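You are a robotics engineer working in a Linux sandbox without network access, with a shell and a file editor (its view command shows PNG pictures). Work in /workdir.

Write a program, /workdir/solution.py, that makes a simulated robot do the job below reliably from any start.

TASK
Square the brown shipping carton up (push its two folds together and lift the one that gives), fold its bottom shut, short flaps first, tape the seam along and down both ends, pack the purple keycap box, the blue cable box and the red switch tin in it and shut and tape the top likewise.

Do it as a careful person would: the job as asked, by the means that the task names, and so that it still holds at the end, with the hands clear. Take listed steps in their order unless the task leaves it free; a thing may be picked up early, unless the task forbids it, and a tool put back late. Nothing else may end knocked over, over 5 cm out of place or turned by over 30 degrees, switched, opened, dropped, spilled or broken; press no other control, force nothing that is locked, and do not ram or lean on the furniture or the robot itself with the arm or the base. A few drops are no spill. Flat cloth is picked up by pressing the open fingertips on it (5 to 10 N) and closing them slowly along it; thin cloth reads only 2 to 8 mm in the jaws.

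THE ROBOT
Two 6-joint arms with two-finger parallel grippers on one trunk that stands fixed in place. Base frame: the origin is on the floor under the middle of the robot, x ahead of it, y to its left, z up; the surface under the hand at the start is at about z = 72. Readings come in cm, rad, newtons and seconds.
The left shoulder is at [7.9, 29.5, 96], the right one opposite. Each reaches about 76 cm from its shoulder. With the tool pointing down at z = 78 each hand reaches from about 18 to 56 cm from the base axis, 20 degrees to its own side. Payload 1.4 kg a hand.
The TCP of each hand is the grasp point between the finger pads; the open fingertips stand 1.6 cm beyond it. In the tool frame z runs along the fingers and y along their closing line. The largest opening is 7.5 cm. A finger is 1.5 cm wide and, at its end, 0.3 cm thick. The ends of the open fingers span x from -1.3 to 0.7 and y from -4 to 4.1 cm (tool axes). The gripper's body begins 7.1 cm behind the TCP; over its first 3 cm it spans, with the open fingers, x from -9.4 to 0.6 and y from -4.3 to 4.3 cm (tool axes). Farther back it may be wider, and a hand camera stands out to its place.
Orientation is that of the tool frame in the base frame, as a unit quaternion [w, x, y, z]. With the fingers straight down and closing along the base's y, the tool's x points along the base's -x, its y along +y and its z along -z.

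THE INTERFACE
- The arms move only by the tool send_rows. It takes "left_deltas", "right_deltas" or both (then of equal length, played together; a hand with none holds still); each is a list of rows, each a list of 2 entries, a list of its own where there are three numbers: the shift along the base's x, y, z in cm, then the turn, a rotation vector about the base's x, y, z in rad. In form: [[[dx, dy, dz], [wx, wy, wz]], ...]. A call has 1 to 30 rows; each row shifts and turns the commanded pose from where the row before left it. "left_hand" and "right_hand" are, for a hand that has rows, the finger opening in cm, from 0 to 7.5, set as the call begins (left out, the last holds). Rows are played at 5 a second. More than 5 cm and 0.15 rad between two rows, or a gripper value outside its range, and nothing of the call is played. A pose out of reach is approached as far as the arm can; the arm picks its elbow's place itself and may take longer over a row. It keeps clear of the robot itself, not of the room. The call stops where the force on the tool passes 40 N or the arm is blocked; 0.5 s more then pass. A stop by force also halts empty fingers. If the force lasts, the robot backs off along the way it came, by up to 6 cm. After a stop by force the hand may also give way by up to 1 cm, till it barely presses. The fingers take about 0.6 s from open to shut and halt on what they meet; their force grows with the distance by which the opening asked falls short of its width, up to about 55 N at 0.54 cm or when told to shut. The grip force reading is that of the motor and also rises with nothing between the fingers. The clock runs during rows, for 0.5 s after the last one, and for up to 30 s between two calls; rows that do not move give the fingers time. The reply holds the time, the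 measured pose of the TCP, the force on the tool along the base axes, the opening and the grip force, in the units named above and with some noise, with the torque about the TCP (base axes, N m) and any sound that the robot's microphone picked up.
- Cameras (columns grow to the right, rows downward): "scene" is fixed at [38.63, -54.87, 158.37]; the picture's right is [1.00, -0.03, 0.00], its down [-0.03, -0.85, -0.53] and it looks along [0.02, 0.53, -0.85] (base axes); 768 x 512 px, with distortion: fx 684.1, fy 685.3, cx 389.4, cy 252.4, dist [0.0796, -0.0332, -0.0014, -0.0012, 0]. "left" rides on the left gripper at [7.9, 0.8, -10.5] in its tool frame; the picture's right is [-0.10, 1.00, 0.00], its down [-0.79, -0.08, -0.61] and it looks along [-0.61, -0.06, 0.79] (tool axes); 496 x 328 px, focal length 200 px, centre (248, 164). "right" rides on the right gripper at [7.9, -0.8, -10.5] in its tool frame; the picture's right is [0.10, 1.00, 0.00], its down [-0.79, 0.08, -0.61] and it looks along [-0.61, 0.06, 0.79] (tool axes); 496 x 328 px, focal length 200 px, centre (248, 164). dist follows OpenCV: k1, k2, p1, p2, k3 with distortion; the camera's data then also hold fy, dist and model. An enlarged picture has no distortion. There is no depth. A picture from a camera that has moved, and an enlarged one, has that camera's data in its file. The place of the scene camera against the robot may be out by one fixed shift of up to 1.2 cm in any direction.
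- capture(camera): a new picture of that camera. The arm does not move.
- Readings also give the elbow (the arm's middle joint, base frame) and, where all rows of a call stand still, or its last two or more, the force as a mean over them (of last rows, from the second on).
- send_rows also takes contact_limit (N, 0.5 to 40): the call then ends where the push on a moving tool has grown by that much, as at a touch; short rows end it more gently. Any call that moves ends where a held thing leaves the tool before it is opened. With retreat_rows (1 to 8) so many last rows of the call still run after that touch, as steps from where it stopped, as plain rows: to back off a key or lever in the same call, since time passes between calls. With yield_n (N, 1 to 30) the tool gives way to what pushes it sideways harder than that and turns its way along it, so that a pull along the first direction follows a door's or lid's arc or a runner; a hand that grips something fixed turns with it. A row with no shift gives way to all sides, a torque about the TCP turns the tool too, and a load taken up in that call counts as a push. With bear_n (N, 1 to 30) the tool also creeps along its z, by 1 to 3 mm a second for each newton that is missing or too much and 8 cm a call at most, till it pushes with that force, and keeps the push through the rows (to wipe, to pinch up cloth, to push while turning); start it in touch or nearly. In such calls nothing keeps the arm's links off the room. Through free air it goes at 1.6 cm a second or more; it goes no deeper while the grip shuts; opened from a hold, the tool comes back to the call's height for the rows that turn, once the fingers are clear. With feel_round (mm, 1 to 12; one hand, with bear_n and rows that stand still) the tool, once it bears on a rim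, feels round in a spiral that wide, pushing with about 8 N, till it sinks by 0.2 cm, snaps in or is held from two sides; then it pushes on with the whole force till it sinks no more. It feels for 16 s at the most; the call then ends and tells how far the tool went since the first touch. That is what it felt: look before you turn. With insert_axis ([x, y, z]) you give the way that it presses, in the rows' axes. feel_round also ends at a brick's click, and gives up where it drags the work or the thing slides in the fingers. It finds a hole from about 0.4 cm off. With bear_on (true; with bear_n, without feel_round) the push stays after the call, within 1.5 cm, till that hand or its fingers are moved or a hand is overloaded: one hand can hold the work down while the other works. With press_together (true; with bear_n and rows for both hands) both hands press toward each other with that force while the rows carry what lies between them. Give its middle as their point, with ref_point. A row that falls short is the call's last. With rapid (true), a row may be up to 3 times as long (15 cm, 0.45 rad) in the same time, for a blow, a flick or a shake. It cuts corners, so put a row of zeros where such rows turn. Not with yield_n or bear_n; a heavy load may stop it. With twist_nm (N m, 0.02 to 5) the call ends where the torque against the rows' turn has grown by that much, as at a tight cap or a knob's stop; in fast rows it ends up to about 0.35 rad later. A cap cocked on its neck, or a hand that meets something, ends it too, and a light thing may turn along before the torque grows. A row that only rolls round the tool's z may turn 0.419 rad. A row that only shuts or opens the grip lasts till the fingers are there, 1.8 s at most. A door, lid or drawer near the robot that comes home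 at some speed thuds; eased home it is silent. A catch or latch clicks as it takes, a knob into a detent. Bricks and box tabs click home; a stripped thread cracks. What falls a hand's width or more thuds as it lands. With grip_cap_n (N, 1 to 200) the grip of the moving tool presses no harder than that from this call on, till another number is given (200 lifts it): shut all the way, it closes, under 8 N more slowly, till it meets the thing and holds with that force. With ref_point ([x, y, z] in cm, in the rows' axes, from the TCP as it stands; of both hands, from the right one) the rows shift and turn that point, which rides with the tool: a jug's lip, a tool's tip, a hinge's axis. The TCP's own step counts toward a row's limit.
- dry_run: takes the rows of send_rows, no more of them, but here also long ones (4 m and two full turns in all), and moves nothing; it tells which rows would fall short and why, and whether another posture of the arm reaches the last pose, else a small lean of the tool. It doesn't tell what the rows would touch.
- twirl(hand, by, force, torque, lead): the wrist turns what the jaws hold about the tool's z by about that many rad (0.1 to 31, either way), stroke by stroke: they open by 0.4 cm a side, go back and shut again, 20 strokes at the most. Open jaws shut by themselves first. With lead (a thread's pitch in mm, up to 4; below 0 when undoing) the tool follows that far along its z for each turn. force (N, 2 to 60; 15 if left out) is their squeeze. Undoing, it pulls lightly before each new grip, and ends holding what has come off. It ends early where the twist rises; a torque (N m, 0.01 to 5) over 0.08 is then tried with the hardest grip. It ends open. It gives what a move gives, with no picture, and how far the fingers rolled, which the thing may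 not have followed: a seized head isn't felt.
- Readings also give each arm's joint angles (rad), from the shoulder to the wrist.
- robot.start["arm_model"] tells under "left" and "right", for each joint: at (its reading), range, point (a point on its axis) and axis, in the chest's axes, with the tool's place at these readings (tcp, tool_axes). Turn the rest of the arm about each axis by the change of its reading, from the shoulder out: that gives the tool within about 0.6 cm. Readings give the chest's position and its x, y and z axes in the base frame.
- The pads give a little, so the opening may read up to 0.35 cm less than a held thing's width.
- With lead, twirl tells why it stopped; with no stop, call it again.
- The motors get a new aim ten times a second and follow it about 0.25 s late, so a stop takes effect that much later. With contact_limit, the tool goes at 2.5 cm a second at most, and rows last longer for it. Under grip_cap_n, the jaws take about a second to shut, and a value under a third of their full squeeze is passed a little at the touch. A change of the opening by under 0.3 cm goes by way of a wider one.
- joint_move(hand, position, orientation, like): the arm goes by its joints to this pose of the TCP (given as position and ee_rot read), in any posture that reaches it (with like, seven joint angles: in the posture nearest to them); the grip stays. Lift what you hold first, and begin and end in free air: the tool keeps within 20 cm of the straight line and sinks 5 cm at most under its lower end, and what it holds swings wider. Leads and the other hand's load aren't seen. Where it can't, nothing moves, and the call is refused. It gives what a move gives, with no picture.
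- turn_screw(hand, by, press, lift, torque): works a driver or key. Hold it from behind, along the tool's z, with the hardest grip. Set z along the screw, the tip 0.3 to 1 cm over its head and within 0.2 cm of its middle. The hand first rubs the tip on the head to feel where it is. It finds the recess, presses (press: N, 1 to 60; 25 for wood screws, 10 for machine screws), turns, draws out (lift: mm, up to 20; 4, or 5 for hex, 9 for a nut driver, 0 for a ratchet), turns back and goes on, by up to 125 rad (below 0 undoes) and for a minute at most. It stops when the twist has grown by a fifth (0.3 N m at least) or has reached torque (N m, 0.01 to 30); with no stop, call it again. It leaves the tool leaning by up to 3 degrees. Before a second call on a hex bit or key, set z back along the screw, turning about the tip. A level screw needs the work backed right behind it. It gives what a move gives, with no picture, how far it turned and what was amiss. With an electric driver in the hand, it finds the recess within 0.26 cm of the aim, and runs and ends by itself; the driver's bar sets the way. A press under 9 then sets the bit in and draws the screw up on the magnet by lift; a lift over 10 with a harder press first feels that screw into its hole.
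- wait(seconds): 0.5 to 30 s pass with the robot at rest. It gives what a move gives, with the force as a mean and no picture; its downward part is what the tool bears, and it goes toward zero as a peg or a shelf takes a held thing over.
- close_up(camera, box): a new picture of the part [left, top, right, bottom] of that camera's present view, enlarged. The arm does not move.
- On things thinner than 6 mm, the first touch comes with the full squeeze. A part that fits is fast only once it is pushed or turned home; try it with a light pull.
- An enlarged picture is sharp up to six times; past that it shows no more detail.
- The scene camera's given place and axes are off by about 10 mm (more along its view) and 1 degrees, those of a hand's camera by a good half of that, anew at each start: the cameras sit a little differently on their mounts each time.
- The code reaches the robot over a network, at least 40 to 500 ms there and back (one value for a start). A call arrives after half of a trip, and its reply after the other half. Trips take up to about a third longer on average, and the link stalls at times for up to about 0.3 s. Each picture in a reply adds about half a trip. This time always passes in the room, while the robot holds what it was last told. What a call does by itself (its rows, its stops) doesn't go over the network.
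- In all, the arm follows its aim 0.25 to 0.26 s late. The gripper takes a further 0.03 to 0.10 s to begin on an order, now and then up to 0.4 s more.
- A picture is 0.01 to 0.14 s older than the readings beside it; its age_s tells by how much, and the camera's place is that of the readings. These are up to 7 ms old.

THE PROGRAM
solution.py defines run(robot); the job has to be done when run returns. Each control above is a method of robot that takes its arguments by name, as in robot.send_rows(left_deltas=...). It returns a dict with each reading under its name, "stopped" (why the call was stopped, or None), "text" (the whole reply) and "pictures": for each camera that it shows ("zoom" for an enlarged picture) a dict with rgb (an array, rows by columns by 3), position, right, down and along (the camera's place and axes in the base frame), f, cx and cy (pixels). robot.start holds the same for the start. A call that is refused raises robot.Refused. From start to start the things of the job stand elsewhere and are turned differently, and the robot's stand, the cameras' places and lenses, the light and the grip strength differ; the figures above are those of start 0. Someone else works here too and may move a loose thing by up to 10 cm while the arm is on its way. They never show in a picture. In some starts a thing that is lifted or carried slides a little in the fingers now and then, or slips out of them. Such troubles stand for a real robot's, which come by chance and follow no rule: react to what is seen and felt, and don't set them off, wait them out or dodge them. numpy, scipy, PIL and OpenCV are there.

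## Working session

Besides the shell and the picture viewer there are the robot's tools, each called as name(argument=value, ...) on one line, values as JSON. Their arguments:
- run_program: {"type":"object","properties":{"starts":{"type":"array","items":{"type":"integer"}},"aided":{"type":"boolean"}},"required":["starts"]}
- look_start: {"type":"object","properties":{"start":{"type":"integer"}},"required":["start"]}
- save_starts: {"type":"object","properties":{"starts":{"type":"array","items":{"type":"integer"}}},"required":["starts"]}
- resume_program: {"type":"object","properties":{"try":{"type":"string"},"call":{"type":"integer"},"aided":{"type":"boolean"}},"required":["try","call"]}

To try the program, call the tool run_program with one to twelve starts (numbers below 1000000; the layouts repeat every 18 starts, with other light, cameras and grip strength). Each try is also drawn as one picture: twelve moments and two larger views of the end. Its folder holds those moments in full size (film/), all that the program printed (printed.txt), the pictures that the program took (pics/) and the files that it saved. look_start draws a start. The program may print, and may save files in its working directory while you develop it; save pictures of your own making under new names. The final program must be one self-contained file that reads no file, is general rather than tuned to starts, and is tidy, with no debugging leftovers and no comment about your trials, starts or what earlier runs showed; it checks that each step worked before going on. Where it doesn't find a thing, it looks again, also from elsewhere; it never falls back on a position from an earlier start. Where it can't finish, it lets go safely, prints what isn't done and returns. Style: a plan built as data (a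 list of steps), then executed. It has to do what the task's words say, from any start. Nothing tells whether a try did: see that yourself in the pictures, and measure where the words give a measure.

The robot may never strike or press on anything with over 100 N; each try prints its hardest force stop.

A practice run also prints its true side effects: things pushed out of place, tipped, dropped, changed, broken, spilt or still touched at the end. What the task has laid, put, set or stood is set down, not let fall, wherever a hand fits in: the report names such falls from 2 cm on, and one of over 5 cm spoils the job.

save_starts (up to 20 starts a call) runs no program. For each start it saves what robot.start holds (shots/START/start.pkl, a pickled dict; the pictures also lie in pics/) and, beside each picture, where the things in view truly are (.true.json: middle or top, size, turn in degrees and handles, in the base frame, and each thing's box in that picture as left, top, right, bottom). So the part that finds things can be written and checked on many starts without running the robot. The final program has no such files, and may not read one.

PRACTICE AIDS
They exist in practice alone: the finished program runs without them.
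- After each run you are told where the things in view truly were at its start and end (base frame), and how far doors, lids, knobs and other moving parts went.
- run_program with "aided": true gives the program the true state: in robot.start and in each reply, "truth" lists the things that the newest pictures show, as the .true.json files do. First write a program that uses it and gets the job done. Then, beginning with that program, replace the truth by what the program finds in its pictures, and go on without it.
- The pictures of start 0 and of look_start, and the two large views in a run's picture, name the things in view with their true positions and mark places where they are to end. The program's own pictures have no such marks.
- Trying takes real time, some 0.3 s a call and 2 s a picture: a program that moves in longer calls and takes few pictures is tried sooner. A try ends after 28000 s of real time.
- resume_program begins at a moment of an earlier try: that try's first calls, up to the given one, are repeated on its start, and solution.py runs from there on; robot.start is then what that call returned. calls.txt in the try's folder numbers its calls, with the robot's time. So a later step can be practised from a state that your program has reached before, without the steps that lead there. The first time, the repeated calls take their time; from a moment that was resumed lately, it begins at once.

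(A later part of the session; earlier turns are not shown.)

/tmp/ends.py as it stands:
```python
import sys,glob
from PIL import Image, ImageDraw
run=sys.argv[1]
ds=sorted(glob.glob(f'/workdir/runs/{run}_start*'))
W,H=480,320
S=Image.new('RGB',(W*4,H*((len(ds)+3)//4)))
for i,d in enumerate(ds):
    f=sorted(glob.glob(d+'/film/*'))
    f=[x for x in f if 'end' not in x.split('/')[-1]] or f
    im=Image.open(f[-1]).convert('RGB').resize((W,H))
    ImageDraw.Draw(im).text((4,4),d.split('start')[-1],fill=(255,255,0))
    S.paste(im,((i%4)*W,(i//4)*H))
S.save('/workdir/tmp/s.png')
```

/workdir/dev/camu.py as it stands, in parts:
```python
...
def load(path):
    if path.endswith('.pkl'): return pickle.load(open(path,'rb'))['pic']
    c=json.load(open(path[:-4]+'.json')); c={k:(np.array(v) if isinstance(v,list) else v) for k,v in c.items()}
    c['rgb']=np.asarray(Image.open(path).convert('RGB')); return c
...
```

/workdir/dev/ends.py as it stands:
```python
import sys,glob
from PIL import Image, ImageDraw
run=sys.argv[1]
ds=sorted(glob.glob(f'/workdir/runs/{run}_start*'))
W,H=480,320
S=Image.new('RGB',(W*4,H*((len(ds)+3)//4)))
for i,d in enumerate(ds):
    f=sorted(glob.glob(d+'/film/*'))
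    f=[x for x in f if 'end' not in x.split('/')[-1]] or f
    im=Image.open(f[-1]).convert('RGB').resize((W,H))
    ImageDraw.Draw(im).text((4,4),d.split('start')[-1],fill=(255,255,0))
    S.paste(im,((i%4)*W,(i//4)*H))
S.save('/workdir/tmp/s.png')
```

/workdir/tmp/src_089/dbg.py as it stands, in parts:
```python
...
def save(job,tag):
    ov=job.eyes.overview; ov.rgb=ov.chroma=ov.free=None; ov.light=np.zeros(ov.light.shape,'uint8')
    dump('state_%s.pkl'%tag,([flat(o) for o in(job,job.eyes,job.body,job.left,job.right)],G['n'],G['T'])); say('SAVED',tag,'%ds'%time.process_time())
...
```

run_program(starts=[112,113,114,115,116,117,118,119,120,121,122,123])

```text
start 112: the program ran to its end; ended at 1825 s after 961 calls; force stops 0; side effects: none; picture: runs/090_start112/film.png
truly, at the start (base frame, cm): brown shipping carton middle [38.4, -11.1, 73.1], turned -90.0 degrees; purple keycap box middle [48.4, 21.3, 74.2], turned 127.0 degrees; brown shipping carton inside top [34.2, -11.1, 80.7], turned -90.0 degrees; blue cable box middle [42.9, 7.6, 74.7], turned -68.0 degrees; red switch tin middle [54.6, 3.0, 75.0], turned 14.0 degrees; brown shipping carton back bottom flap middle [29.7, -26.1, 74.0], turned to 0.0 degrees (shut 90.0, open 0.0); brown shipping carton back wall middle [38.3, -26.1, 74.0], turned to 178.0 degrees (shut 90.0, open 0.0); brown shipping carton right bottom flap middle [30.1, -29.1, 73.3], turned to -0.0 degrees (shut 90.0, open 0.0); brown shipping carton right wall middle [38.3, -29.2, 73.3], turned to 2.0 degrees (shut 90.0, open 0.0); packing board middle [41.3, -18.6, 72.4], turned -90.0 degrees; brown shipping carton front bottom flap middle [29.7, -11.1, 73.1], turned to 0.0 degrees (shut 90.0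, open 0.0); brown shipping carton left bottom flap middle [30.2, -8.1, 73.7], turned to 0.0 degrees (shut 90.0, open 0.0); brown shipping carton back top flap middle [46.9, -26.2, 74.0], turned to 0.0 degrees (shut 90.0, open 0.0); brown shipping carton left wall middle [38.4, -8.1, 73.7], turned to 2.0 degrees (shut 90.0, open 0.0); brown shipping carton right top flap middle [46.5, -29.2, 73.3], turned to -0.0 degrees (shut 90.0, open 0.0); brown shipping carton front top flap middle [47.0, -11.2, 73.1], turned to 0.0 degrees (shut 90.0, open 0.0)
truly, at the end (base frame, cm): brown shipping carton middle [51.4, -10.4, 77.9], turned -46.0 degrees; folded purple t-shirt middle [34.5, 54.9, 75.1], turned -89.0 degrees; folded purple t-shirt middle [34.2, 55.2, 73.0], turned -91.0 degrees
truly, parts that move: brown shipping carton back bottom flap turns from 90 (shut) to 0 (open) degrees: 0 at the start, -1.5 to 90.3 on the way, 90 at the end; brown shipping carton back wall turns from 90 (shut) to 0 (open) degrees: 178 at the start, 46.7 to 178 on the way, 89.9 at the end; brown shipping carton right bottom flap turns from 90 (shut) to 0 (open) degrees: -0 at the start, -0.2 to 131.3 on the way, 89.7 at the end; brown shipping carton right wall turns from 90 (shut) to 0 (open) degrees: 2 at the start, 2 to 133.3 on the way, 90.1 at the end; brown shipping carton front bottom flap turns from 90 (shut) to 0 (open) degrees: 0 at the start, -2.3 to 90.3 on the way, 90 at the end; brown shipping carton left bottom flap turns from 90 (shut) to 0 (open) degrees: 0 at the start, -0.5 to 132.4 on the way, 89.7 at the end; brown shipping carton back top flap turns from 90 (shut) to 0 (open) degrees: 0 at the start, -3.2 to 90.3 on the way, 90.1 at the end; brown shipping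 carton left wall turns from 90 (shut) to 0 (open) degrees: 2 at the start, 2 to 133.3 on the way, 90.1 at the end
Could not tape the bottom: the strip does not cover the seam and both ends
Could not tape the bottom: the strip does not cover the seam and both ends
Could not tape the bottom: stopped in row 3 (right hand): the held thing left the tool; the commanded pose is now the measured one
Could not pack the blue cable box: stopped in row 6 (left hand): the held thing left the tool; the commanded pose is now the measured one
The carton is packed and taped.

start 113: the program ran to its end; ended at 1468 s after 697 calls; force stops 0; side effects: none; picture: runs/090_start113/film.png
truly, at the start (base frame, cm): purple keycap box middle [38.4, 8.3, 74.4], turned 178.0 degrees; brown shipping carton inside top [44.7, -17.2, 80.7], turned -89.0 degrees; blue cable box middle [51.5, 3.7, 74.7], turned 100.0 degrees; red switch tin middle [59.0, 12.2, 75.0], turned -10.0 degrees; brown shipping carton left bottom flap middle [40.6, -14.3, 73.7], turned to 0.0 degrees (shut 90.0, open 0.0); brown shipping carton front bottom flap middle [40.3, -17.3, 73.1], turned to 0.0 degrees (shut 90.0, open 0.0); brown shipping carton back bottom flap middle [40.6, -32.3, 74.0], turned to 0.0 degrees (shut 90.0, open 0.0); brown shipping carton left wall middle [48.9, -14.1, 73.7], turned to 2.0 degrees (shut 90.0, open 0.0); brown shipping carton right bottom flap middle [41.0, -35.3, 73.3], turned to -0.0 degrees (shut 90.0, open 0.0); brown shipping carton back wall middle [49.2, -32.1, 74.0], turned to 178.0 degrees (shut 90.0, open 0.0); packing board middle [52.1, -24.6, 72.4], turned -89.0 degrees; brown shipping carton right wall middle [49.3, -35.2, 73.3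], turned to 2.0 degrees (shut 90.0, open 0.0); brown shipping carton left top flap middle [57.1, -14.0, 73.7], turned to 0.0 degrees (shut 90.0, open 0.0); brown shipping carton front top flap middle [57.5, -17.0, 73.1], turned to 0.0 degrees (shut 90.0, open 0.0); brown shipping carton back top flap middle [57.8, -32.0, 74.0], turned to 0.0 degrees (shut 90.0, open 0.0); folded purple t-shirt middle [44.5, 49.9, 75.1], turned -89.0 degrees
truly, at the end (base frame, cm): brown shipping carton middle [50.6, -9.8, 77.9], turned -45.0 degrees; folded purple t-shirt middle [44.5, 49.9, 75.1], turned -89.0 degrees; folded purple t-shirt middle [44.2, 50.2, 73.0], turned -91.0 degrees
truly, parts that move: brown shipping carton left bottom flap turns from 90 (shut) to 0 (open) degrees: 0 at the start, -2.1 to 133 on the way, 89.7 at the end; brown shipping carton front bottom flap turns from 90 (shut) to 0 (open) degrees: 0 at the start, -1.6 to 90.3 on the way, 90 at the end; brown shipping carton back bottom flap turns from 90 (shut) to 0 (open) degrees: 0 at the start, -1.4 to 90.3 on the way, 90 at the end; brown shipping carton left wall turns from 90 (shut) to 0 (open) degrees: 2 at the start, 2 to 133 on the way, 89.8 at the end; brown shipping carton right bottom flap turns from 90 (shut) to 0 (open) degrees: -0 at the start, -0.2 to 135.3 on the way, 89.7 at the end; brown shipping carton back wall turns from 90 (shut) to 0 (open) degrees: 178 at the start, 47 to 178 on the way, 90.2 at the end; brown shipping carton right wall turns from 90 (shut) to 0 (open) degrees: 2 at the start, 2 to 133 on the way, 89.8 at the end; brown shipping carton left top flap turns from 90 (shut) to 0 (open) degrees: 0 at the start, -0.8 to 124.6 on the way, 90 at the end
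The carton is packed and taped.

start 114: the program ran to its end; ended at 1383 s after 691 calls; force stops 0; side effects: none; picture: runs/090_start114/film.png
truly, at the start (base frame, cm): brown shipping carton middle [34.1, -14.3, 73.1], turned -80.0 degrees; purple keycap box middle [24.6, 6.9, 74.4], turned 166.0 degrees; brown shipping carton inside top [29.9, -15.0, 80.7], turned -80.0 degrees; blue cable box middle [32.8, 17.0, 74.5], turned -94.0 degrees; red switch tin middle [48.1, 10.8, 75.0], turned 36.0 degrees; brown shipping carton back wall middle [36.7, -29.0, 74.0], turned to 178.0 degrees (shut 90.0, open 0.0); packing board middle [37.4, -22.9, 72.4], turned -92.0 degrees; brown shipping carton left wall middle [33.6, -11.3, 73.7], turned to 2.0 degrees (shut 90.0, open 0.0); brown shipping carton back bottom flap middle [28.1, -30.5, 74.0], turned to 0.0 degrees (shut 90.0, open 0.0); brown shipping carton front bottom flap middle [25.6, -15.7, 73.1], turned to 0.0 degrees (shut 90.0, open 0.0); brown shipping carton left bottom flap middle [25.4, -12.7, 73.7], turned to 0.0 degrees (shut 90.0, open 0.0); brown shipping carton right wall middle [37.2, -32.0, 73.3], turned to 2.0 degrees (shut 90.0, open 0.0); brown shipping carton back top flap middle [45.2, -27.5, 74.0], turned to 0.0 degrees (shut 90.0, open 0.0); brown shipping carton front top flap middle [42.6, -12.8, 73.1], turned to 0.0 degrees (shut 90.0, open 0.0); brown shipping carton right bottom flap middle [29.0, -33.4, 73.3], turned to -0.0 degrees (shut 90.0, open 0.0); brown shipping carton left top flap middle [41.7, -9.9, 73.7], turned to 0.0 degrees (shut 90.0, open 0.0)
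truly, at the end (base frame, cm): brown shipping carton middle [51.2, -10.6, 77.9], turned -45.0 degrees; folded purple t-shirt middle [29.5, 49.9, 75.1], turned -89.0 degrees; folded purple t-shirt middle [29.2, 50.2, 73.0], turned -91.0 degrees; red tape gun middle [35.7, -51.5, 75.8], turned 3.0 degrees
truly, parts that move: brown shipping carton back wall turns from 90 (shut) to 0 (open) degrees: 178 at the start, 47.1 to 178 on the way, 90.1 at the end; brown shipping carton left wall turns from 90 (shut) to 0 (open) degrees: 2 at the start, 2 to 132.9 on the way, 89.9 at the end; brown shipping carton back bottom flap turns from 90 (shut) to 0 (open) degrees: 0 at the start, -1.5 to 90.3 on the way, 90 at the end; brown shipping carton front bottom flap turns from 90 (shut) to 0 (open) degrees: 0 at the start, -1.6 to 90.3 on the way, 90 at the end; brown shipping carton left bottom flap turns from 90 (shut) to 0 (open) degrees: 0 at the start, -1.2 to 132.6 on the way, 89.7 at the end; brown shipping carton right wall turns from 90 (shut) to 0 (open) degrees: 2 at the start, 2 to 132.9 on the way, 89.9 at the end; brown shipping carton back top flap turns from 90 (shut) to 0 (open) degrees: 0 at the start, -2 to 90.3 on the way, 90 at the end; brown shipping carton front top flap turns from 90 (shut) to 0 (open) degrees: 0 at the start, -1 to 90.3 on the way, 90.3 at the end
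The carton is packed and taped.

start 115: the program ran to its end; ended at 1294 s after 683 calls; force stops 0; side effects: none; picture: runs/090_start115/film.png
truly, at the start (base frame, cm): purple keycap box middle [39.7, 6.3, 74.4], turned 39.0 degrees; brown shipping carton inside top [33.7, -19.7, 80.7], turned -90.0 degrees; blue cable box middle [58.0, 3.8, 74.7], turned 92.0 degrees; red switch tin middle [27.9, -3.7, 75.0], turned 162.0 degrees; folded purple t-shirt middle [34.5, 44.9, 75.1], turned -89.0 degrees; folded purple t-shirt middle [34.2, 45.2, 73.0], turned -91.0 degrees; brown shipping carton front bottom flap middle [29.3, -19.7, 73.1], turned to 0.0 degrees (shut 90.0, open 0.0); brown shipping carton left bottom flap middle [29.7, -16.7, 73.7], turned to 0.0 degrees (shut 90.0, open 0.0); brown shipping carton back bottom flap middle [29.1, -34.7, 74.0], turned to 0.0 degrees (shut 90.0, open 0.0); brown shipping carton left wall middle [37.9, -16.7, 73.7], turned to 2.0 degrees (shut 90.0, open 0.0); brown shipping carton back wall middle [37.8, -34.7, 74.0], turned to 178.0 degrees (shut 90.0, open 0.0); packing board middle [40.8, -27.3, 72.4], turned -90.0 degrees; brown shipping carton right bottom flap middle [29.5, -37.7, 73.3], turned to -0.0 degrees (shut 90.0, open 0.0); brown shipping carton right wall middle [37.8, -37.8, 73.3], turned to 2.0 degrees (shut 90.0, open 0.0); purple t-shirt middle [63.1, 40.1, 74.4], its own corners (two of the hem, then the upper outer ends) [[56.3, 39.0, 72.1], [58.8, 39.3, 72.2], [66.4, 35.6, 72.1], [55.6, 51.0, 72.1]], the middle of its top edge [67.7, 45.1, 72.2], 20% lying open; brown shipping carton left top flap middle [46.2, -16.8, 73.7], turned to 0.0 degrees (shut 90.0,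 open 0.0)
truly, at the end (base frame, cm): brown shipping carton middle [52.0, -10.7, 77.9], turned -45.0 degrees; folded purple t-shirt middle [33.6, 45.0, 75.1], turned -90.0 degrees; folded purple t-shirt middle [34.1, 45.2, 73.0], turned -92.0 degrees; red tape gun middle [39.6, -55.9, 75.8], turned 4.0 degrees
truly, parts that move: brown shipping carton front bottom flap turns from 90 (shut) to 0 (open) degrees: 0 at the start, -1.9 to 90.3 on the way, 90 at the end; brown shipping carton left bottom flap turns from 90 (shut) to 0 (open) degrees: 0 at the start, -2.5 to 135.4 on the way, 89.7 at the end; brown shipping carton back bottom flap turns from 90 (shut) to 0 (open) degrees: 0 at the start, -1.7 to 90.3 on the way, 90 at the end; brown shipping carton left wall turns from 90 (shut) to 0 (open) degrees: 2 at the start, 2 to 135 on the way, 89.8 at the end; brown shipping carton back wall turns from 90 (shut) to 0 (open) degrees: 178 at the start, 45 to 178 on the way, 90.2 at the end; brown shipping carton right bottom flap turns from 90 (shut) to 0 (open) degrees: -0 at the start, -1.6 to 127.6 on the way, 89.7 at the end; brown shipping carton right wall turns from 90 (shut) to 0 (open) degrees: 2 at the start, 2 to 135 on the way, 89.8 at the end; brown shipping carton left top flap turns from 90 (shut) to 0 (open) degrees: 0 at the start, -1.6 to 131.1 on the way, 89.9 at the end
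The carton is packed and taped.

start 116: the program ran to its end; ended at 1669 s after 836 calls; force stops 0; side effects: none; picture: runs/090_start116/film.png
truly, at the start (base frame, cm): brown shipping carton middle [34.3, -20.6, 73.1], turned -92.0 degrees; purple keycap box middle [26.3, -2.0, 74.4], turned -55.0 degrees; brown shipping carton inside top [30.1, -20.4, 80.7], turned -92.0 degrees; blue cable box middle [34.3, 11.5, 74.4], turned -18.0 degrees; red switch tin middle [48.0, -3.7, 75.0], turned 14.0 degrees; folded purple t-shirt middle [29.5, 44.9, 75.1], turned -89.0 degrees; purple t-shirt middle [58.1, 40.1, 74.4], its own corners (two of the hem, then the upper outer ends) [[51.3, 39.0, 72.1], [53.8, 39.3, 72.2], [61.4, 35.6, 72.1], [50.6, 51.0, 72.1]], the middle of its top edge [62.7, 45.1, 72.2], 20% lying open; brown shipping carton front bottom flap middle [25.6, -20.3, 73.1], turned to 0.0 degrees (shut 90.0, open 0.0); brown shipping carton left bottom flap middle [26.1, -17.3, 73.7], turned to 0.0 degrees (shut 90.0, open 0.0); brown shipping carton back bottom flap middle [25.2, -35.3, 74.0], turned to 0.0 degrees (shut 90.0, open 0.0); brown shipping carton back wall middle [33.8, -35.6, 74.0], turned to 178.0 degrees (shut 90.0, open 0.0); brown shipping carton left wall middle [34.3, -17.6, 73.7], turned to 2.0 degrees (shut 90.0, open 0.0); packing board middle [37.0, -28.2, 72.4], turned -92.0 degrees; brown shipping carton left top flap middle [42.6, -17.8, 73.7], turned to 0.0 degrees (shut 90.0, open 0.0); brown shipping carton front top flap middle [42.9, -20.8, 73.1], turned to 0.0 degrees (shut 90.0, open 0.0); brown shipping carton back top flap middle [42.4, -35.8, 74.0], turned to 0.0 degrees (shut 90.0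, open 0.0)
truly, at the end (base frame, cm): brown shipping carton middle [51.0, -11.1, 77.9], turned -45.0 degrees; red tape gun middle [35.2, -56.7, 75.8], turned 3.0 degrees; brown shipping carton back top flap middle [42.8, -19.2, 82.7], turned to 89.9 degrees (shut 90.0, open 0.0); packing board middle [37.1, -28.2, 72.4], turned -92.0 degrees; brown shipping carton back wall middle [40.1, -21.9, 77.9], turned to 89.7 degrees (shut 90.0, open 0.0)
truly, parts that move: brown shipping carton front bottom flap turns from 90 (shut) to 0 (open) degrees: 0 at the start, -2.4 to 90.3 on the way, 90 at the end; brown shipping carton left bottom flap turns from 90 (shut) to 0 (open) degrees: 0 at the start, -1 to 131.5 on the way, 89.7 at the end; brown shipping carton back bottom flap turns from 90 (shut) to 0 (open) degrees: 0 at the start, -1.7 to 90.3 on the way, 90 at the end; brown shipping carton back wall turns from 90 (shut) to 0 (open) degrees: 178 at the start, 45 to 178 on the way, 89.7 at the end; brown shipping carton left wall turns from 90 (shut) to 0 (open) degrees: 2 at the start, 2 to 135 on the way, 90.3 at the end; brown shipping carton left top flap turns from 90 (shut) to 0 (open) degrees: 0 at the start, -1.1 to 131.2 on the way, 89.7 at the end; brown shipping carton front top flap turns from 90 (shut) to 0 (open) degrees: 0 at the start, -2 to 89.7 on the way, 89.7 at the end; brown shipping carton back top flap turns from 90 (shut) to 0 (open) degrees: 0 at the start, -3.9 to 90.3 on the way, 89.9 at the end
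Could not tape the bottom: stopped in row 3 (right hand): the held thing left the tool; the commanded pose is now the measured one
Could not tape the bottom: the strip does not cover the seam and both ends
The carton is packed and taped.

start 117: the program ran to its end; ended at 1696 s after 847 calls; force stops 0; side effects: none; picture: runs/090_start117/film.png
truly, at the start (base frame, cm): purple keycap box middle [27.7, 22.7, 74.2], turned 172.0 degrees; brown shipping carton inside top [33.8, -13.8, 80.7], turned -24.0 degrees; blue cable box middle [57.6, 15.2, 74.7], turned -169.0 degrees; red switch tin middle [47.6, 9.6, 75.0], turned 110.0 degrees; brown shipping carton left bottom flap middle [29.4, -16.3, 73.7], turned to 0.0 degrees (shut 90.0, open 0.0); brown shipping carton front bottom flap middle [32.0, -17.9, 73.1], turned to 0.0 degrees (shut 90.0, open 0.0); packing board middle [38.2, -16.3, 72.4], turned -91.0 degrees; brown shipping carton left wall middle [32.7, -8.7, 73.7], turned to 2.0 degrees (shut 90.0, open 0.0); brown shipping carton back bottom flap middle [45.8, -23.9, 74.0], turned to 0.0 degrees (shut 90.0, open 0.0); brown shipping carton back wall middle [49.2, -16.0, 74.0], turned to 178.0 degrees (shut 90.0, open 0.0); folded purple t-shirt middle [29.5, 59.9, 75.1], turned -89.0 degrees; brown shipping carton left top flap middle [36.0, -1.2, 73.7], turned to 0.0 degrees (shut 90.0, open 0.0); brown shipping carton front top flap middle [39.0, -2.0, 73.1], turned to 0.0 degrees (shut 90.0, open 0.0); folded purple t-shirt middle [29.2, 60.2, 73.0], turned -91.0 degrees; brown shipping carton back top flap middle [52.7, -8.0, 74.0], turned to 0.0 degrees (shut 90.0, open 0.0); brown shipping carton right top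 flap middle [55.3, -9.6, 73.3], turned to -0.0 degrees (shut 90.0, open 0.0)
truly, at the end (base frame, cm): brown shipping carton middle [51.4, -11.5, 77.9], turned -46.0 degrees; red tape gun middle [37.3, -45.0, 75.8], turned 5.0 degrees; folded purple t-shirt middle [29.5, 59.9, 75.1], turned -89.0 degrees; brown shipping carton back top flap middle [43.2, -19.6, 82.7], turned to 89.9 degrees (shut 90.0, open 0.0); folded purple t-shirt middle [29.2, 60.2, 73.0], turned -91.0 degrees; brown shipping carton back wall middle [40.4, -22.3, 77.9], turned to 90.3 degrees (shut 90.0, open 0.0)
truly, parts that move: brown shipping carton left bottom flap turns from 90 (shut) to 0 (open) degrees: 0 at the start, 0 to 136.6 on the way, 89.7 at the end; brown shipping carton front bottom flap turns from 90 (shut) to 0 (open) degrees: 0 at the start, -2.5 to 90.3 on the way, 90 at the end; brown shipping carton left wall turns from 90 (shut) to 0 (open) degrees: 2 at the start, 2 to 132.8 on the way, 89.7 at the end; brown shipping carton back bottom flap turns from 90 (shut) to 0 (open) degrees: 0 at the start, -1.5 to 90.3 on the way, 90 at the end; brown shipping carton back wall turns from 90 (shut) to 0 (open) degrees: 178 at the start, 47.2 to 178 on the way, 90.3 at the end; brown shipping carton left top flap turns from 90 (shut) to 0 (open) degrees: 0 at the start, -1.2 to 131.1 on the way, 89.8 at the end; brown shipping carton front top flap turns from 90 (shut) to 0 (open) degrees: 0 at the start, -1.7 to 90.1 on the way, 90.1 at the end; brown shipping carton back top flap turns from 90 (shut) to 0 (open) degrees: 0 at the start, -2.2 to 90.3 on the way, 89.9 at the end
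Could not tape the bottom: the strip does not cover the seam and both ends
Could not pack the purple keycap box: no way to take the purple keycap box
The carton is packed and taped.

start 118: the program ran to its end; ended at 1371 s after 660 calls; force stops 0; side effects: none; picture: runs/090_start118/film.png
truly, at the start (base frame, cm): brown shipping carton middle [44.5, -6.3, 73.1], turned -91.0 degrees; purple keycap box middle [36.7, 18.2, 74.4], turned 145.0 degrees; brown shipping carton inside top [40.3, -6.3, 80.7], turned -91.0 degrees; blue cable box middle [50.1, 26.3, 74.4], turned 38.0 degrees; red switch tin middle [54.0, 14.3, 75.0], turned -171.0 degrees; brown shipping carton front bottom flap middle [35.8, -6.2, 73.1], turned to 0.0 degrees (shut 90.0, open 0.0); brown shipping carton left bottom flap middle [36.3, -3.2, 73.7], turned to 0.0 degrees (shut 90.0, open 0.0); brown shipping carton back bottom flap middle [35.5, -21.1, 74.0], turned to 0.0 degrees (shut 90.0, open 0.0); brown shipping carton right bottom flap middle [35.8, -24.2, 73.3], turned to -0.0 degrees (shut 90.0, open 0.0); brown shipping carton left wall middle [44.5, -3.3, 73.7], turned to 2.0 degrees (shut 90.0, open 0.0); brown shipping carton back wall middle [44.1, -21.3, 74.0], turned to 178.0 degrees (shut 90.0, open 0.0); packing board middle [47.3, -13.9, 72.4], turned -91.0 degrees; brown shipping carton right wall middle [44.1, -24.4, 73.3], turned to 2.0 degrees (shut 90.0, open 0.0); brown shipping carton left top flap middle [52.8, -3.5, 73.7], turned to 0.0 degrees (shut 90.0, open 0.0); brown shipping carton front top flap middle [53.1, -6.5, 73.1], turned to 0.0 degrees (shut 90.0, open 0.0); brown shipping carton back top flap middle [52.8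, -21.5, 74.0], turned to 0.0 degrees (shut 90.0, open 0.0)
truly, at the end (base frame, cm): brown shipping carton middle [51.5, -10.8, 77.9], turned -46.0 degrees; folded purple t-shirt middle [39.5, 59.9, 75.1], turned -89.0 degrees; folded purple t-shirt middle [39.2, 60.2, 73.0], turned -91.0 degrees
truly, parts that move: brown shipping carton front bottom flap turns from 90 (shut) to 0 (open) degrees: 0 at the start, -2.3 to 90.3 on the way, 90 at the end; brown shipping carton left bottom flap turns from 90 (shut) to 0 (open) degrees: 0 at the start, -0.9 to 133.6 on the way, 89.7 at the end; brown shipping carton back bottom flap turns from 90 (shut) to 0 (open) degrees: 0 at the start, -1.5 to 90.1 on the way, 90 at the end; brown shipping carton right bottom flap turns from 90 (shut) to 0 (open) degrees: -0 at the start, -0.5 to 131.6 on the way, 89.7 at the end; brown shipping carton left wall turns from 90 (shut) to 0 (open) degrees: 2 at the start, 2 to 133 on the way, 89.8 at the end; brown shipping carton back wall turns from 90 (shut) to 0 (open) degrees: 178 at the start, 47 to 178 on the way, 90.2 at the end; brown shipping carton right wall turns from 90 (shut) to 0 (open) degrees: 2 at the start, 2 to 133 on the way, 89.8 at the end; brown shipping carton left top flap turns from 90 (shut) to 0 (open) degrees: 0 at the start, -0.9 to 131.1 on the way, 89.9 at the end
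The carton is packed and taped.

start 119: the program ran to its end; ended at 1374 s after 724 calls; force stops 0; side effects: none; picture: runs/090_start119/film.png
truly, at the start (base frame, cm): brown shipping carton middle [46.7, -13.6, 73.1], turned -46.0 degrees; purple keycap box middle [43.1, 14.8, 74.4], turned -11.0 degrees; brown shipping carton inside top [43.7, -16.5, 80.7], turned -46.0 degrees; blue cable box middle [54.8, 18.5, 74.6], turned -67.0 degrees; red switch tin middle [33.4, 6.0, 75.0], turned 11.0 degrees; brown shipping carton left bottom flap middle [38.7, -17.1, 73.7], turned to 0.0 degrees (shut 90.0, open 0.0); brown shipping carton front bottom flap middle [40.5, -19.5, 73.1], turned to 0.0 degrees (shut 90.0, open 0.0); brown shipping carton left wall middle [44.7, -11.4, 73.7], turned to 2.0 degrees (shut 90.0, open 0.0); packing board middle [48.0, -19.9, 72.4], turned -92.0 degrees; brown shipping carton back bottom flap middle [50.9, -30.4, 74.0], turned to 0.0 degrees (shut 90.0, open 0.0); brown shipping carton right bottom flap middle [53.2, -32.3, 73.3], turned to -0.0 degrees (shut 90.0, open 0.0); brown shipping carton left top flap middle [50.6, -5.7, 73.7], turned to 0.0 degrees (shut 90.0, open 0.0); brown shipping carton back wall middle [57.1, -24.4, 74.0], turned to 178.0 degrees (shut 90.0, open 0.0); brown shipping carton front top flap middle [53.0, -7.6, 73.1], turned to 0.0 degrees (shut 90.0, open 0.0); red tape gun middle [45.6, -48.7, 75.8], turned 3.0 degrees; brown shipping carton back top flap middle [63.3, -18.4, 74.0], turned to 0.0 degrees (shut 90.0, open 0.0)
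truly, at the end (base frame, cm): brown shipping carton middle [51.2, -10.7, 77.9], turned -44.0 degrees; folded purple t-shirt middle [39.5, 54.9, 75.1], turned -89.0 degrees; folded purple t-shirt middle [39.2, 55.2, 73.0], turned -91.0 degrees
truly, parts that move: brown shipping carton left bottom flap turns from 90 (shut) to 0 (open) degrees: 0 at the start, -0.1 to 128.1 on the way, 89.7 at the end; brown shipping carton front bottom flap turns from 90 (shut) to 0 (open) degrees: 0 at the start, -1.6 to 90.3 on the way, 90 at the end; brown shipping carton left wall turns from 90 (shut) to 0 (open) degrees: 2 at the start, 2 to 135 on the way, 89.9 at the end; brown shipping carton back bottom flap turns from 90 (shut) to 0 (open) degrees: 0 at the start, -2.2 to 90.3 on the way, 90 at the end; brown shipping carton right bottom flap turns from 90 (shut) to 0 (open) degrees: -0 at the start, -0.5 to 131.5 on the way, 89.7 at the end; brown shipping carton left top flap turns from 90 (shut) to 0 (open) degrees: 0 at the start, -0.9 to 129.6 on the way, 90 at the end; brown shipping carton back wall turns from 90 (shut) to 0 (open) degrees: 178 at the start, 45 to 178 on the way, 90.1 at the end; brown shipping carton front top flap turns from 90 (shut) to 0 (open) degrees: 0 at the start, -2.5 to 90.3 on the way, 90.3 at the end
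Could not make room on the board: stopped in row 3 (left hand): the held thing left the tool; the commanded pose is now the measured one
The carton is packed and taped.

start 120: the program ran to its end; ended at 1449 s after 675 calls; force stops 0; side effects: none; picture: runs/090_start120/film.png
truly, at the start (base frame, cm): brown shipping carton middle [40.3, -2.2, 73.1], turned -93.0 degrees; purple keycap box middle [42.1, 16.5, 74.4], turned 171.0 degrees; brown shipping carton inside top [36.1, -1.9, 80.7], turned -93.0 degrees; blue cable box middle [46.9, 29.9, 74.5], turned -113.0 degrees; red switch tin middle [60.3, 24.0, 75.0], turned -89.0 degrees; brown shipping carton back bottom flap middle [30.8, -16.6, 74.0], turned to 0.0 degrees (shut 90.0, open 0.0); brown shipping carton front bottom flap middle [31.7, -1.7, 73.1], turned to 0.0 degrees (shut 90.0, open 0.0); brown shipping carton back wall middle [39.4, -17.2, 74.0], turned to 178.0 degrees (shut 90.0, open 0.0); brown shipping carton left bottom flap middle [32.3, 1.3, 73.7], turned to 0.0 degrees (shut 90.0, open 0.0); packing board middle [42.9, -9.9, 72.4], turned -93.0 degrees; brown shipping carton left wall middle [40.5, 0.8, 73.7], turned to 2.0 degrees (shut 90.0, open 0.0); brown shipping carton back top flap middle [48.1, -17.7, 74.0], turned to 0.0 degrees (shut 90.0, open 0.0); brown shipping carton front top flap middle [49.0, -2.7, 73.1], turned to 0.0 degrees (shut 90.0, open 0.0); brown shipping carton left top flap middle [48.8, 0.3, 73.7], turned to 0.0 degrees (shut 90.0, open 0.0); red tape gun middle [39.5, -38.5, 75.8], turned 2.0 degrees; folded purple t-shirt middle [34.5, 59.9, 75.1], turned -89.0 degrees
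truly, at the end (base frame, cm): brown shipping carton middle [51.1, -9.9, 77.9], turned -46.0 degrees; folded purple t-shirt middle [34.5, 59.9, 75.1], turned -89.0 degrees; red tape gun middle [40.8, -38.6, 75.8], turned 1.0 degrees
truly, parts that move: brown shipping carton back bottom flap turns from 90 (shut) to 0 (open) degrees: 0 at the start, -1.3 to 90.3 on the way, 90 at the end; brown shipping carton front bottom flap turns from 90 (shut) to 0 (open) degrees: 0 at the start, -2.6 to 90.3 on the way, 90 at the end; brown shipping carton back wall turns from 90 (shut) to 0 (open) degrees: 178 at the start, 45 to 178 on the way, 90.1 at the end; brown shipping carton left bottom flap turns from 90 (shut) to 0 (open) degrees: 0 at the start, 0 to 136.5 on the way, 89.7 at the end; brown shipping carton left wall turns from 90 (shut) to 0 (open) degrees: 2 at the start, 2 to 135 on the way, 89.9 at the end; brown shipping carton back top flap turns from 90 (shut) to 0 (open) degrees: 0 at the start, -1.6 to 90.3 on the way, 90 at the end; brown shipping carton front top flap turns from 90 (shut) to 0 (open) degrees: 0 at the start, -0.6 to 90.3 on the way, 90.3 at the end; brown shipping carton left top flap turns from 90 (shut) to 0 (open) degrees: 0 at the start, -1.4 to 131.1 on the way, 89.9 at the end
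The carton is packed and taped.

start 121: the program ran to its end; ended at 1563 s after 753 calls; force stops 0; side effects: none; picture: runs/090_start121/film.png
truly, at the start (base frame, cm): brown shipping carton middle [38.5, -13.6, 73.1], turned -88.0 degrees; purple keycap box middle [40.3, 8.5, 74.4], turned 102.0 degrees; brown shipping carton inside top [34.3, -13.7, 80.7], turned -88.0 degrees; blue cable box middle [58.6, 2.8, 74.7], turned -100.0 degrees; red switch tin middle [29.1, 11.1, 75.0], turned 50.0 degrees; brown shipping carton back wall middle [39.0, -28.5, 74.0], turned to 178.0 degrees (shut 90.0, open 0.0); brown shipping carton back bottom flap middle [30.4, -28.8, 74.0], turned to 0.0 degrees (shut 90.0, open 0.0); brown shipping carton back top flap middle [47.6, -28.3, 74.0], turned to 0.0 degrees (shut 90.0, open 0.0); packing board middle [41.8, -21.0, 72.4], turned -88.0 degrees; folded purple t-shirt middle [34.5, 54.9, 75.1], turned -89.0 degrees; brown shipping carton left wall middle [38.5, -10.5, 73.7], turned to 2.0 degrees (shut 90.0, open 0.0); brown shipping carton front bottom flap middle [29.9, -13.8, 73.1], turned to 0.0 degrees (shut 90.0, open 0.0); brown shipping carton front top flap middle [47.2, -13.3, 73.1], turned to 0.0 degrees (shut 90.0, open 0.0); folded purple t-shirt middle [34.2, 55.2, 73.0], turned -91.0 degrees; brown shipping carton left bottom flap middle [30.2, -10.8, 73.7], turned to 0.0 degrees (shut 90.0, open 0.0); brown shipping carton left top flap middle [46.7, -10.3, 73.7], turned to 0.0 degrees (shut 90.0, open 0.0)
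truly, at the end (base frame, cm): brown shipping carton middle [51.4, -10.3, 77.9], turned -45.0 degrees; folded purple t-shirt middle [34.5, 54.9, 75.1], turned -89.0 degrees; red tape gun middle [42.3, -49.6, 75.8], turned 6.0 degrees
truly, parts that move: brown shipping carton back wall turns from 90 (shut) to 0 (open) degrees: 178 at the start, 45 to 178 on the way, 90 at the end; brown shipping carton back bottom flap turns from 90 (shut) to 0 (open) degrees: 0 at the start, -1.4 to 90.3 on the way, 90 at the end; brown shipping carton back top flap turns from 90 (shut) to 0 (open) degrees: 0 at the start, -1.9 to 90.3 on the way, 90 at the end; brown shipping carton left wall turns from 90 (shut) to 0 (open) degrees: 2 at the start, 2 to 135 on the way, 90 at the end; brown shipping carton front bottom flap turns from 90 (shut) to 0 (open) degrees: 0 at the start, -0.2 to 90.3 on the way, 90 at the end; brown shipping carton front top flap turns from 90 (shut) to 0 (open) degrees: 0 at the start, -2.5 to 90.3 on the way, 90.3 at the end; brown shipping carton left bottom flap turns from 90 (shut) to 0 (open) degrees: 0 at the start, -0.4 to 132.7 on the way, 89.7 at the end; brown shipping carton left top flap turns from 90 (shut) to 0 (open) degrees: 0 at the start, -1.7 to 131.1 on the way, 90 at the end
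Could not pack the purple keycap box: no way to take the purple keycap box
The carton is packed and taped.

start 122: the program ran to its end; ended at 1528 s after 693 calls; force stops 0; side effects: none; picture: runs/090_start122/film.png
truly, at the start (base frame, cm): brown shipping carton middle [35.5, -11.6, 73.1], turned -99.0 degrees; purple keycap box middle [35.2, 11.8, 74.4], turned 154.0 degrees; brown shipping carton inside top [31.4, -10.9, 80.7], turned -99.0 degrees; blue cable box middle [49.5, 12.6, 74.7], turned 4.0 degrees; red switch tin middle [54.0, -3.8, 75.0], turned 119.0 degrees; brown shipping carton left bottom flap middle [27.9, -7.3, 73.7], turned to 0.0 degrees (shut 90.0, open 0.0); brown shipping carton front bottom flap middle [27.0, -10.2, 73.1], turned to 0.0 degrees (shut 90.0, open 0.0); brown shipping carton left wall middle [36.0, -8.6, 73.7], turned to 2.0 degrees (shut 90.0, open 0.0); brown shipping carton back bottom flap middle [24.6, -25.0, 74.0], turned to 0.0 degrees (shut 90.0, open 0.0); brown shipping carton back wall middle [33.1, -26.4, 74.0], turned to 178.0 degrees (shut 90.0, open 0.0); brown shipping carton left top flap middle [44.1, -10.0, 73.7], turned to 0.0 degrees (shut 90.0, open 0.0); brown shipping carton front top flap middle [44.0, -13.0, 73.1], turned to 0.0 degrees (shut 90.0, open 0.0); packing board middle [37.9, -24.3, 72.4], turned -92.0 degrees; brown shipping carton right bottom flap middle [24.5, -28.0, 73.3], turned to -0.0 degrees (shut 90.0, open 0.0); brown shipping carton right wall middle [32.6, -29.4, 73.3], turned to 2.0 degrees (shut 90.0, open 0.0); brown shipping carton back top flap middle [41.6, -27.8, 74.0], turned to 0.0 degrees (shut 90.0, open 0.0)
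truly, at the end (base frame, cm): brown shipping carton middle [51.6, -10.2, 77.9], turned -44.0 degrees; red tape gun middle [35.6, -53.7, 75.8], turned 4.0 degrees; folded purple t-shirt middle [29.5, 49.9, 75.1], turned -89.0 degrees; folded purple t-shirt middle [29.2, 50.2, 73.0], turned -91.0 degrees; folded blue shorts middle [27.0, -96.8, 72.7], turned -91.0 degrees; folded blue shorts middle [28.5, -97.0, 74.3], turned -89.0 degrees
truly, parts that move: brown shipping carton left bottom flap turns from 90 (shut) to 0 (open) degrees: 0 at the start, -0.2 to 131.8 on the way, 89.7 at the end; brown shipping carton front bottom flap turns from 90 (shut) to 0 (open) degrees: 0 at the start, -1.5 to 90.3 on the way, 90 at the end; brown shipping carton left wall turns from 90 (shut) to 0 (open) degrees: 2 at the start, 2 to 134.5 on the way, 89.9 at the end; brown shipping carton back bottom flap turns from 90 (shut) to 0 (open) degrees: 0 at the start, -1.5 to 90.3 on the way, 89.9 at the end; brown shipping carton back wall turns from 90 (shut) to 0 (open) degrees: 178 at the start, 45.5 to 178 on the way, 90.1 at the end; brown shipping carton left top flap turns from 90 (shut) to 0 (open) degrees: 0 at the start, -0.6 to 131.1 on the way, 89.9 at the end; brown shipping carton front top flap turns from 90 (shut) to 0 (open) degrees: 0 at the start, -0.6 to 90.2 on the way, 90.2 at the end; brown shipping carton right bottom flap turns from 90 (shut) to 0 (open) degrees: -0 at the start, -0.6 to 130.1 on the way, 89.7 at the end
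The carton is packed and taped.

start 123: the program ran to its end; ended at 1623 s after 693 calls; force stops 0; side effects: none; picture: runs/090_start123/film.png
truly, at the start (base frame, cm): purple keycap box middle [24.3, 26.3, 74.4], turned -11.0 degrees; brown shipping carton inside top [40.0, 2.7, 80.7], turned -97.0 degrees; blue cable box middle [23.3, 9.6, 74.7], turned -172.0 degrees; red switch tin middle [43.3, 25.2, 75.0], turned -83.0 degrees; brown shipping carton back bottom flap middle [33.7, -11.6, 74.0], turned to 0.0 degrees (shut 90.0, open 0.0); brown shipping carton right bottom flap middle [33.7, -14.7, 73.3], turned to -0.0 degrees (shut 90.0, open 0.0); packing board middle [37.0, -5.0, 72.4], turned -89.0 degrees; brown shipping carton front bottom flap middle [35.6, 3.3, 73.1], turned to 0.0 degrees (shut 90.0, open 0.0); brown shipping carton left bottom flap middle [36.4, 6.2, 73.7], turned to 0.0 degrees (shut 90.0, open 0.0); brown shipping carton back wall middle [42.3, -12.7, 74.0], turned to 178.0 degrees (shut 90.0, open 0.0); brown shipping carton right wall middle [41.9, -15.7, 73.3], turned to 2.0 degrees (shut 90.0, open 0.0); brown shipping carton left wall middle [44.6, 5.1, 73.7], turned to 2.0 degrees (shut 90.0, open 0.0); brown shipping carton back top flap middle [50.8, -13.8, 74.0], turned to 0.0 degrees (shut 90.0, open 0.0); brown shipping carton right top flap middle [50.1, -16.8, 73.3], turned to -0.0 degrees (shut 90.0, open 0.0); brown shipping carton front top flap middle [52.8, 1.0, 73.1], turned to 0.0 degrees (shut 90.0, open 0.0); brown shipping carton left top flap middle [52.8, 4.1, 73.7], turned to 0.0 degrees (shut 90.0, open 0.0)
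truly, at the end (base frame, cm): brown shipping carton middle [51.7, -4.2, 77.9], turned -44.0 degrees; folded purple t-shirt middle [29.5, 64.9, 75.1], turned -89.0 degrees; folded purple t-shirt middle [29.2, 65.2, 73.0], turned -91.0 degrees
truly, parts that move: brown shipping carton back bottom flap turns from 90 (shut) to 0 (open) degrees: 0 at the start, -2.8 to 90.3 on the way, 90 at the end; brown shipping carton right bottom flap turns from 90 (shut) to 0 (open) degrees: -0 at the start, -1.7 to 127.8 on the way, 89.7 at the end; brown shipping carton front bottom flap turns from 90 (shut) to 0 (open) degrees: 0 at the start, -1.5 to 90.3 on the way, 90 at the end; brown shipping carton left bottom flap turns from 90 (shut) to 0 (open) degrees: 0 at the start, -1.2 to 131.8 on the way, 89.7 at the end; brown shipping carton back wall turns from 90 (shut) to 0 (open) degrees: 178 at the start, 45 to 178 on the way, 90.3 at the end; brown shipping carton right wall turns from 90 (shut) to 0 (open) degrees: 2 at the start, 2 to 135 on the way, 89.7 at the end; brown shipping carton left wall turns from 90 (shut) to 0 (open) degrees: 2 at the start, 2 to 135 on the way, 89.7 at the end; brown shipping carton back top flap turns from 90 (shut) to 0 (open) degrees: 0 at the start, -1.6 to 90.3 on the way, 89.9 at the end
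The carton is packed and taped.
```

```bash
cd /workdir; python3 dev/ends.py 090; ls runs/090_start112/pics | tail -30 | tr '\n' ' '; ls runs/090_start112/pics | wc -l; ls runs/090_start112/film; cat runs/090_start112/pics/$(ls runs/090_start112/pics | grep left.json | tail -1); grep -c "strip does not" runs/072*/printed.txt runs/075*/printed.txt runs/077*/printed.txt | grep -v ':0'
```

```text
910_zoom.json 910_zoom.png 911_zoom.json 911_zoom.png 912_left.json 912_left.png 915_zoom.json 915_zoom.png 916_left.json 916_left.png 917_right.json 917_right.png 923_zoom.json 923_zoom.png 924_left.json 924_left.png 925_right.json 925_right.png 928_zoom.json 928_zoom.png 929_right.json 929_right.png 938_zoom.json 938_zoom.png 939_left.json 939_left.png 949_right.json 949_right.png 999_zoom.json 999_zoom.png 514
00_0s.png
01_66s.png
02_100s.png
03_167s.png
04_271s.png
05_380s.png
06_636s.png
07_836s.png
08_1036s.png
09_1279s.png
10_1499s.png
11_1825s.png
{"position": [30.75, -0.9, 96.81], "right": [0.7633, 0.6379, 0.1028], "down": [0.0455, -0.2118, 0.9763], "along": [0.6444, -0.7405, -0.1907], "f": 200.0, "cx": 248.0, "cy": 164.0, "age_s": 0.031}
```

View /workdir/tmp/s.png

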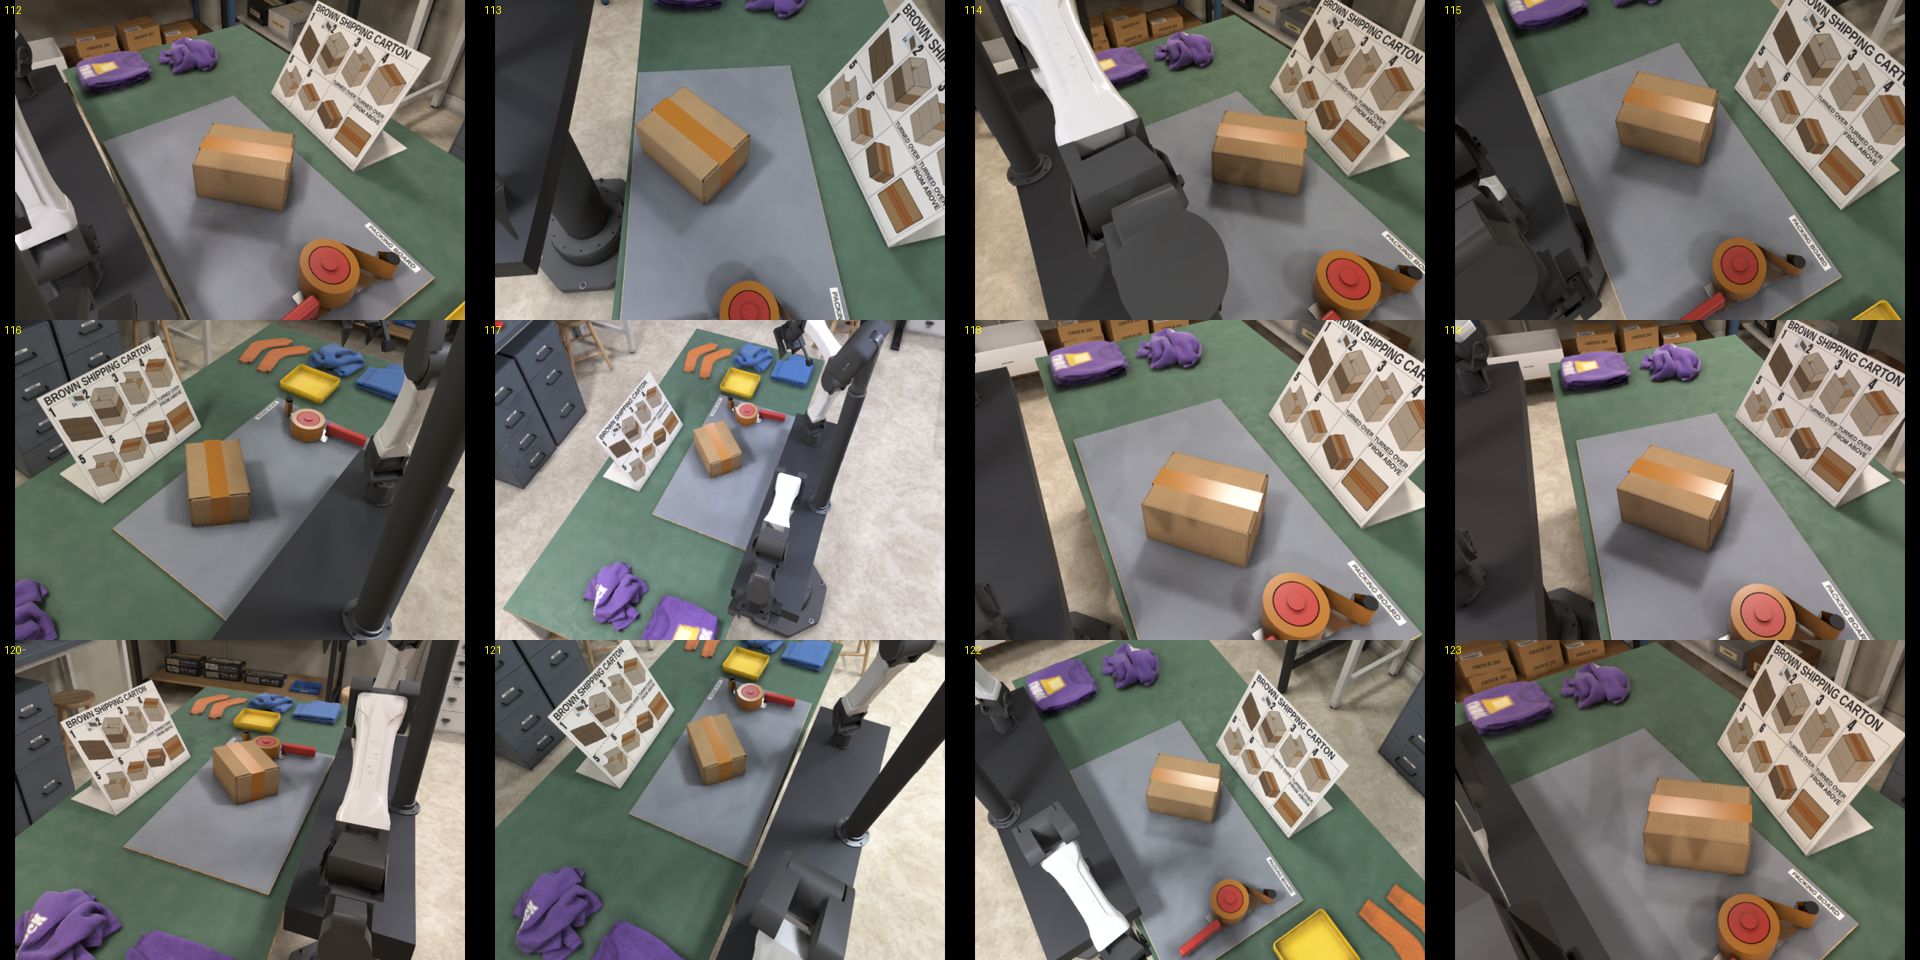

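```bash
cd /workdir; cat > dev/checks.py <<'E'
import sys,glob,json,os,numpy as np
from PIL import Image,ImageDraw
run=sys.argv[1]; mode=sys.argv[2]
def pics(d,cam,along,tol):
    out=[]
    for f in sorted(glob.glob(d+'/pics/*_%s.json'%cam),key=lambda f:int(os.path.basename(f).split('_')[0])):
        j=json.load(open(f)); n=int(os.path.basename(f).split('_')[0])
        if n>250 and np.dot(j['along'],along)>tol and not any(os.path.exists(d+'/pics/%03d_zoom.png'%(n-k)) for k in(1,2)): out.append((n,f[:-4]+'png',j))
    return out
rows=[]
for d in sorted(glob.glob('runs/%s_*'%run)):
    L=[p for p in pics(d,'left',(.525,-.525,-.669),.975) if p[2]['position'][2]<106]; R=pics(d,'right',(0,.816,-.577),.975)
    if mode=='fail':
        rows+=[(d[-3:],p) for p in L if not any(0<r[0]-p[0]<9 for r in R)]; continue
    L=[p for p in L if any(0<r[0]-p[0]<9 for r in R)]
    I=[p for p in pics(d,'left',(0,0,-1),.97) if abs(p[2]['position'][1])<9]
    rows+=[(d[-3:],p) for p in (L[-2],R[-2],I[-1],L[-1],R[-1])]
C,W,H=(3,496,328) if mode=='fail' else (10,200,180)
S=Image.new('RGB',(C*W,-(-len(rows)//C)*H))
for i,(s,(n,f,j)) in enumerate(rows):
    im=Image.open(f).convert('RGB')
    if mode!='fail': im=im.crop((108,30,388,282)).resize((W,H))
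    ImageDraw.Draw(im).text((2,2),'%s #%d'%(s,n),fill='yellow'); S.paste(im,(i%C*W,i//C*H))
S.save('tmp/s.png' if mode!='fail' else 'tmp/s2.png')
E
python3 dev/checks.py 090 ok; python3 dev/checks.py 090 fail
```

```text
Traceback (most recent call last):
  File "/workdir/dev/checks.py", line 17, in <module>
    rows+=[(d[-3:],p) for p in (L[-2],R[-2],I[-1],L[-1],R[-1])]
                                ~^^^^
IndexError: list index out of range
```

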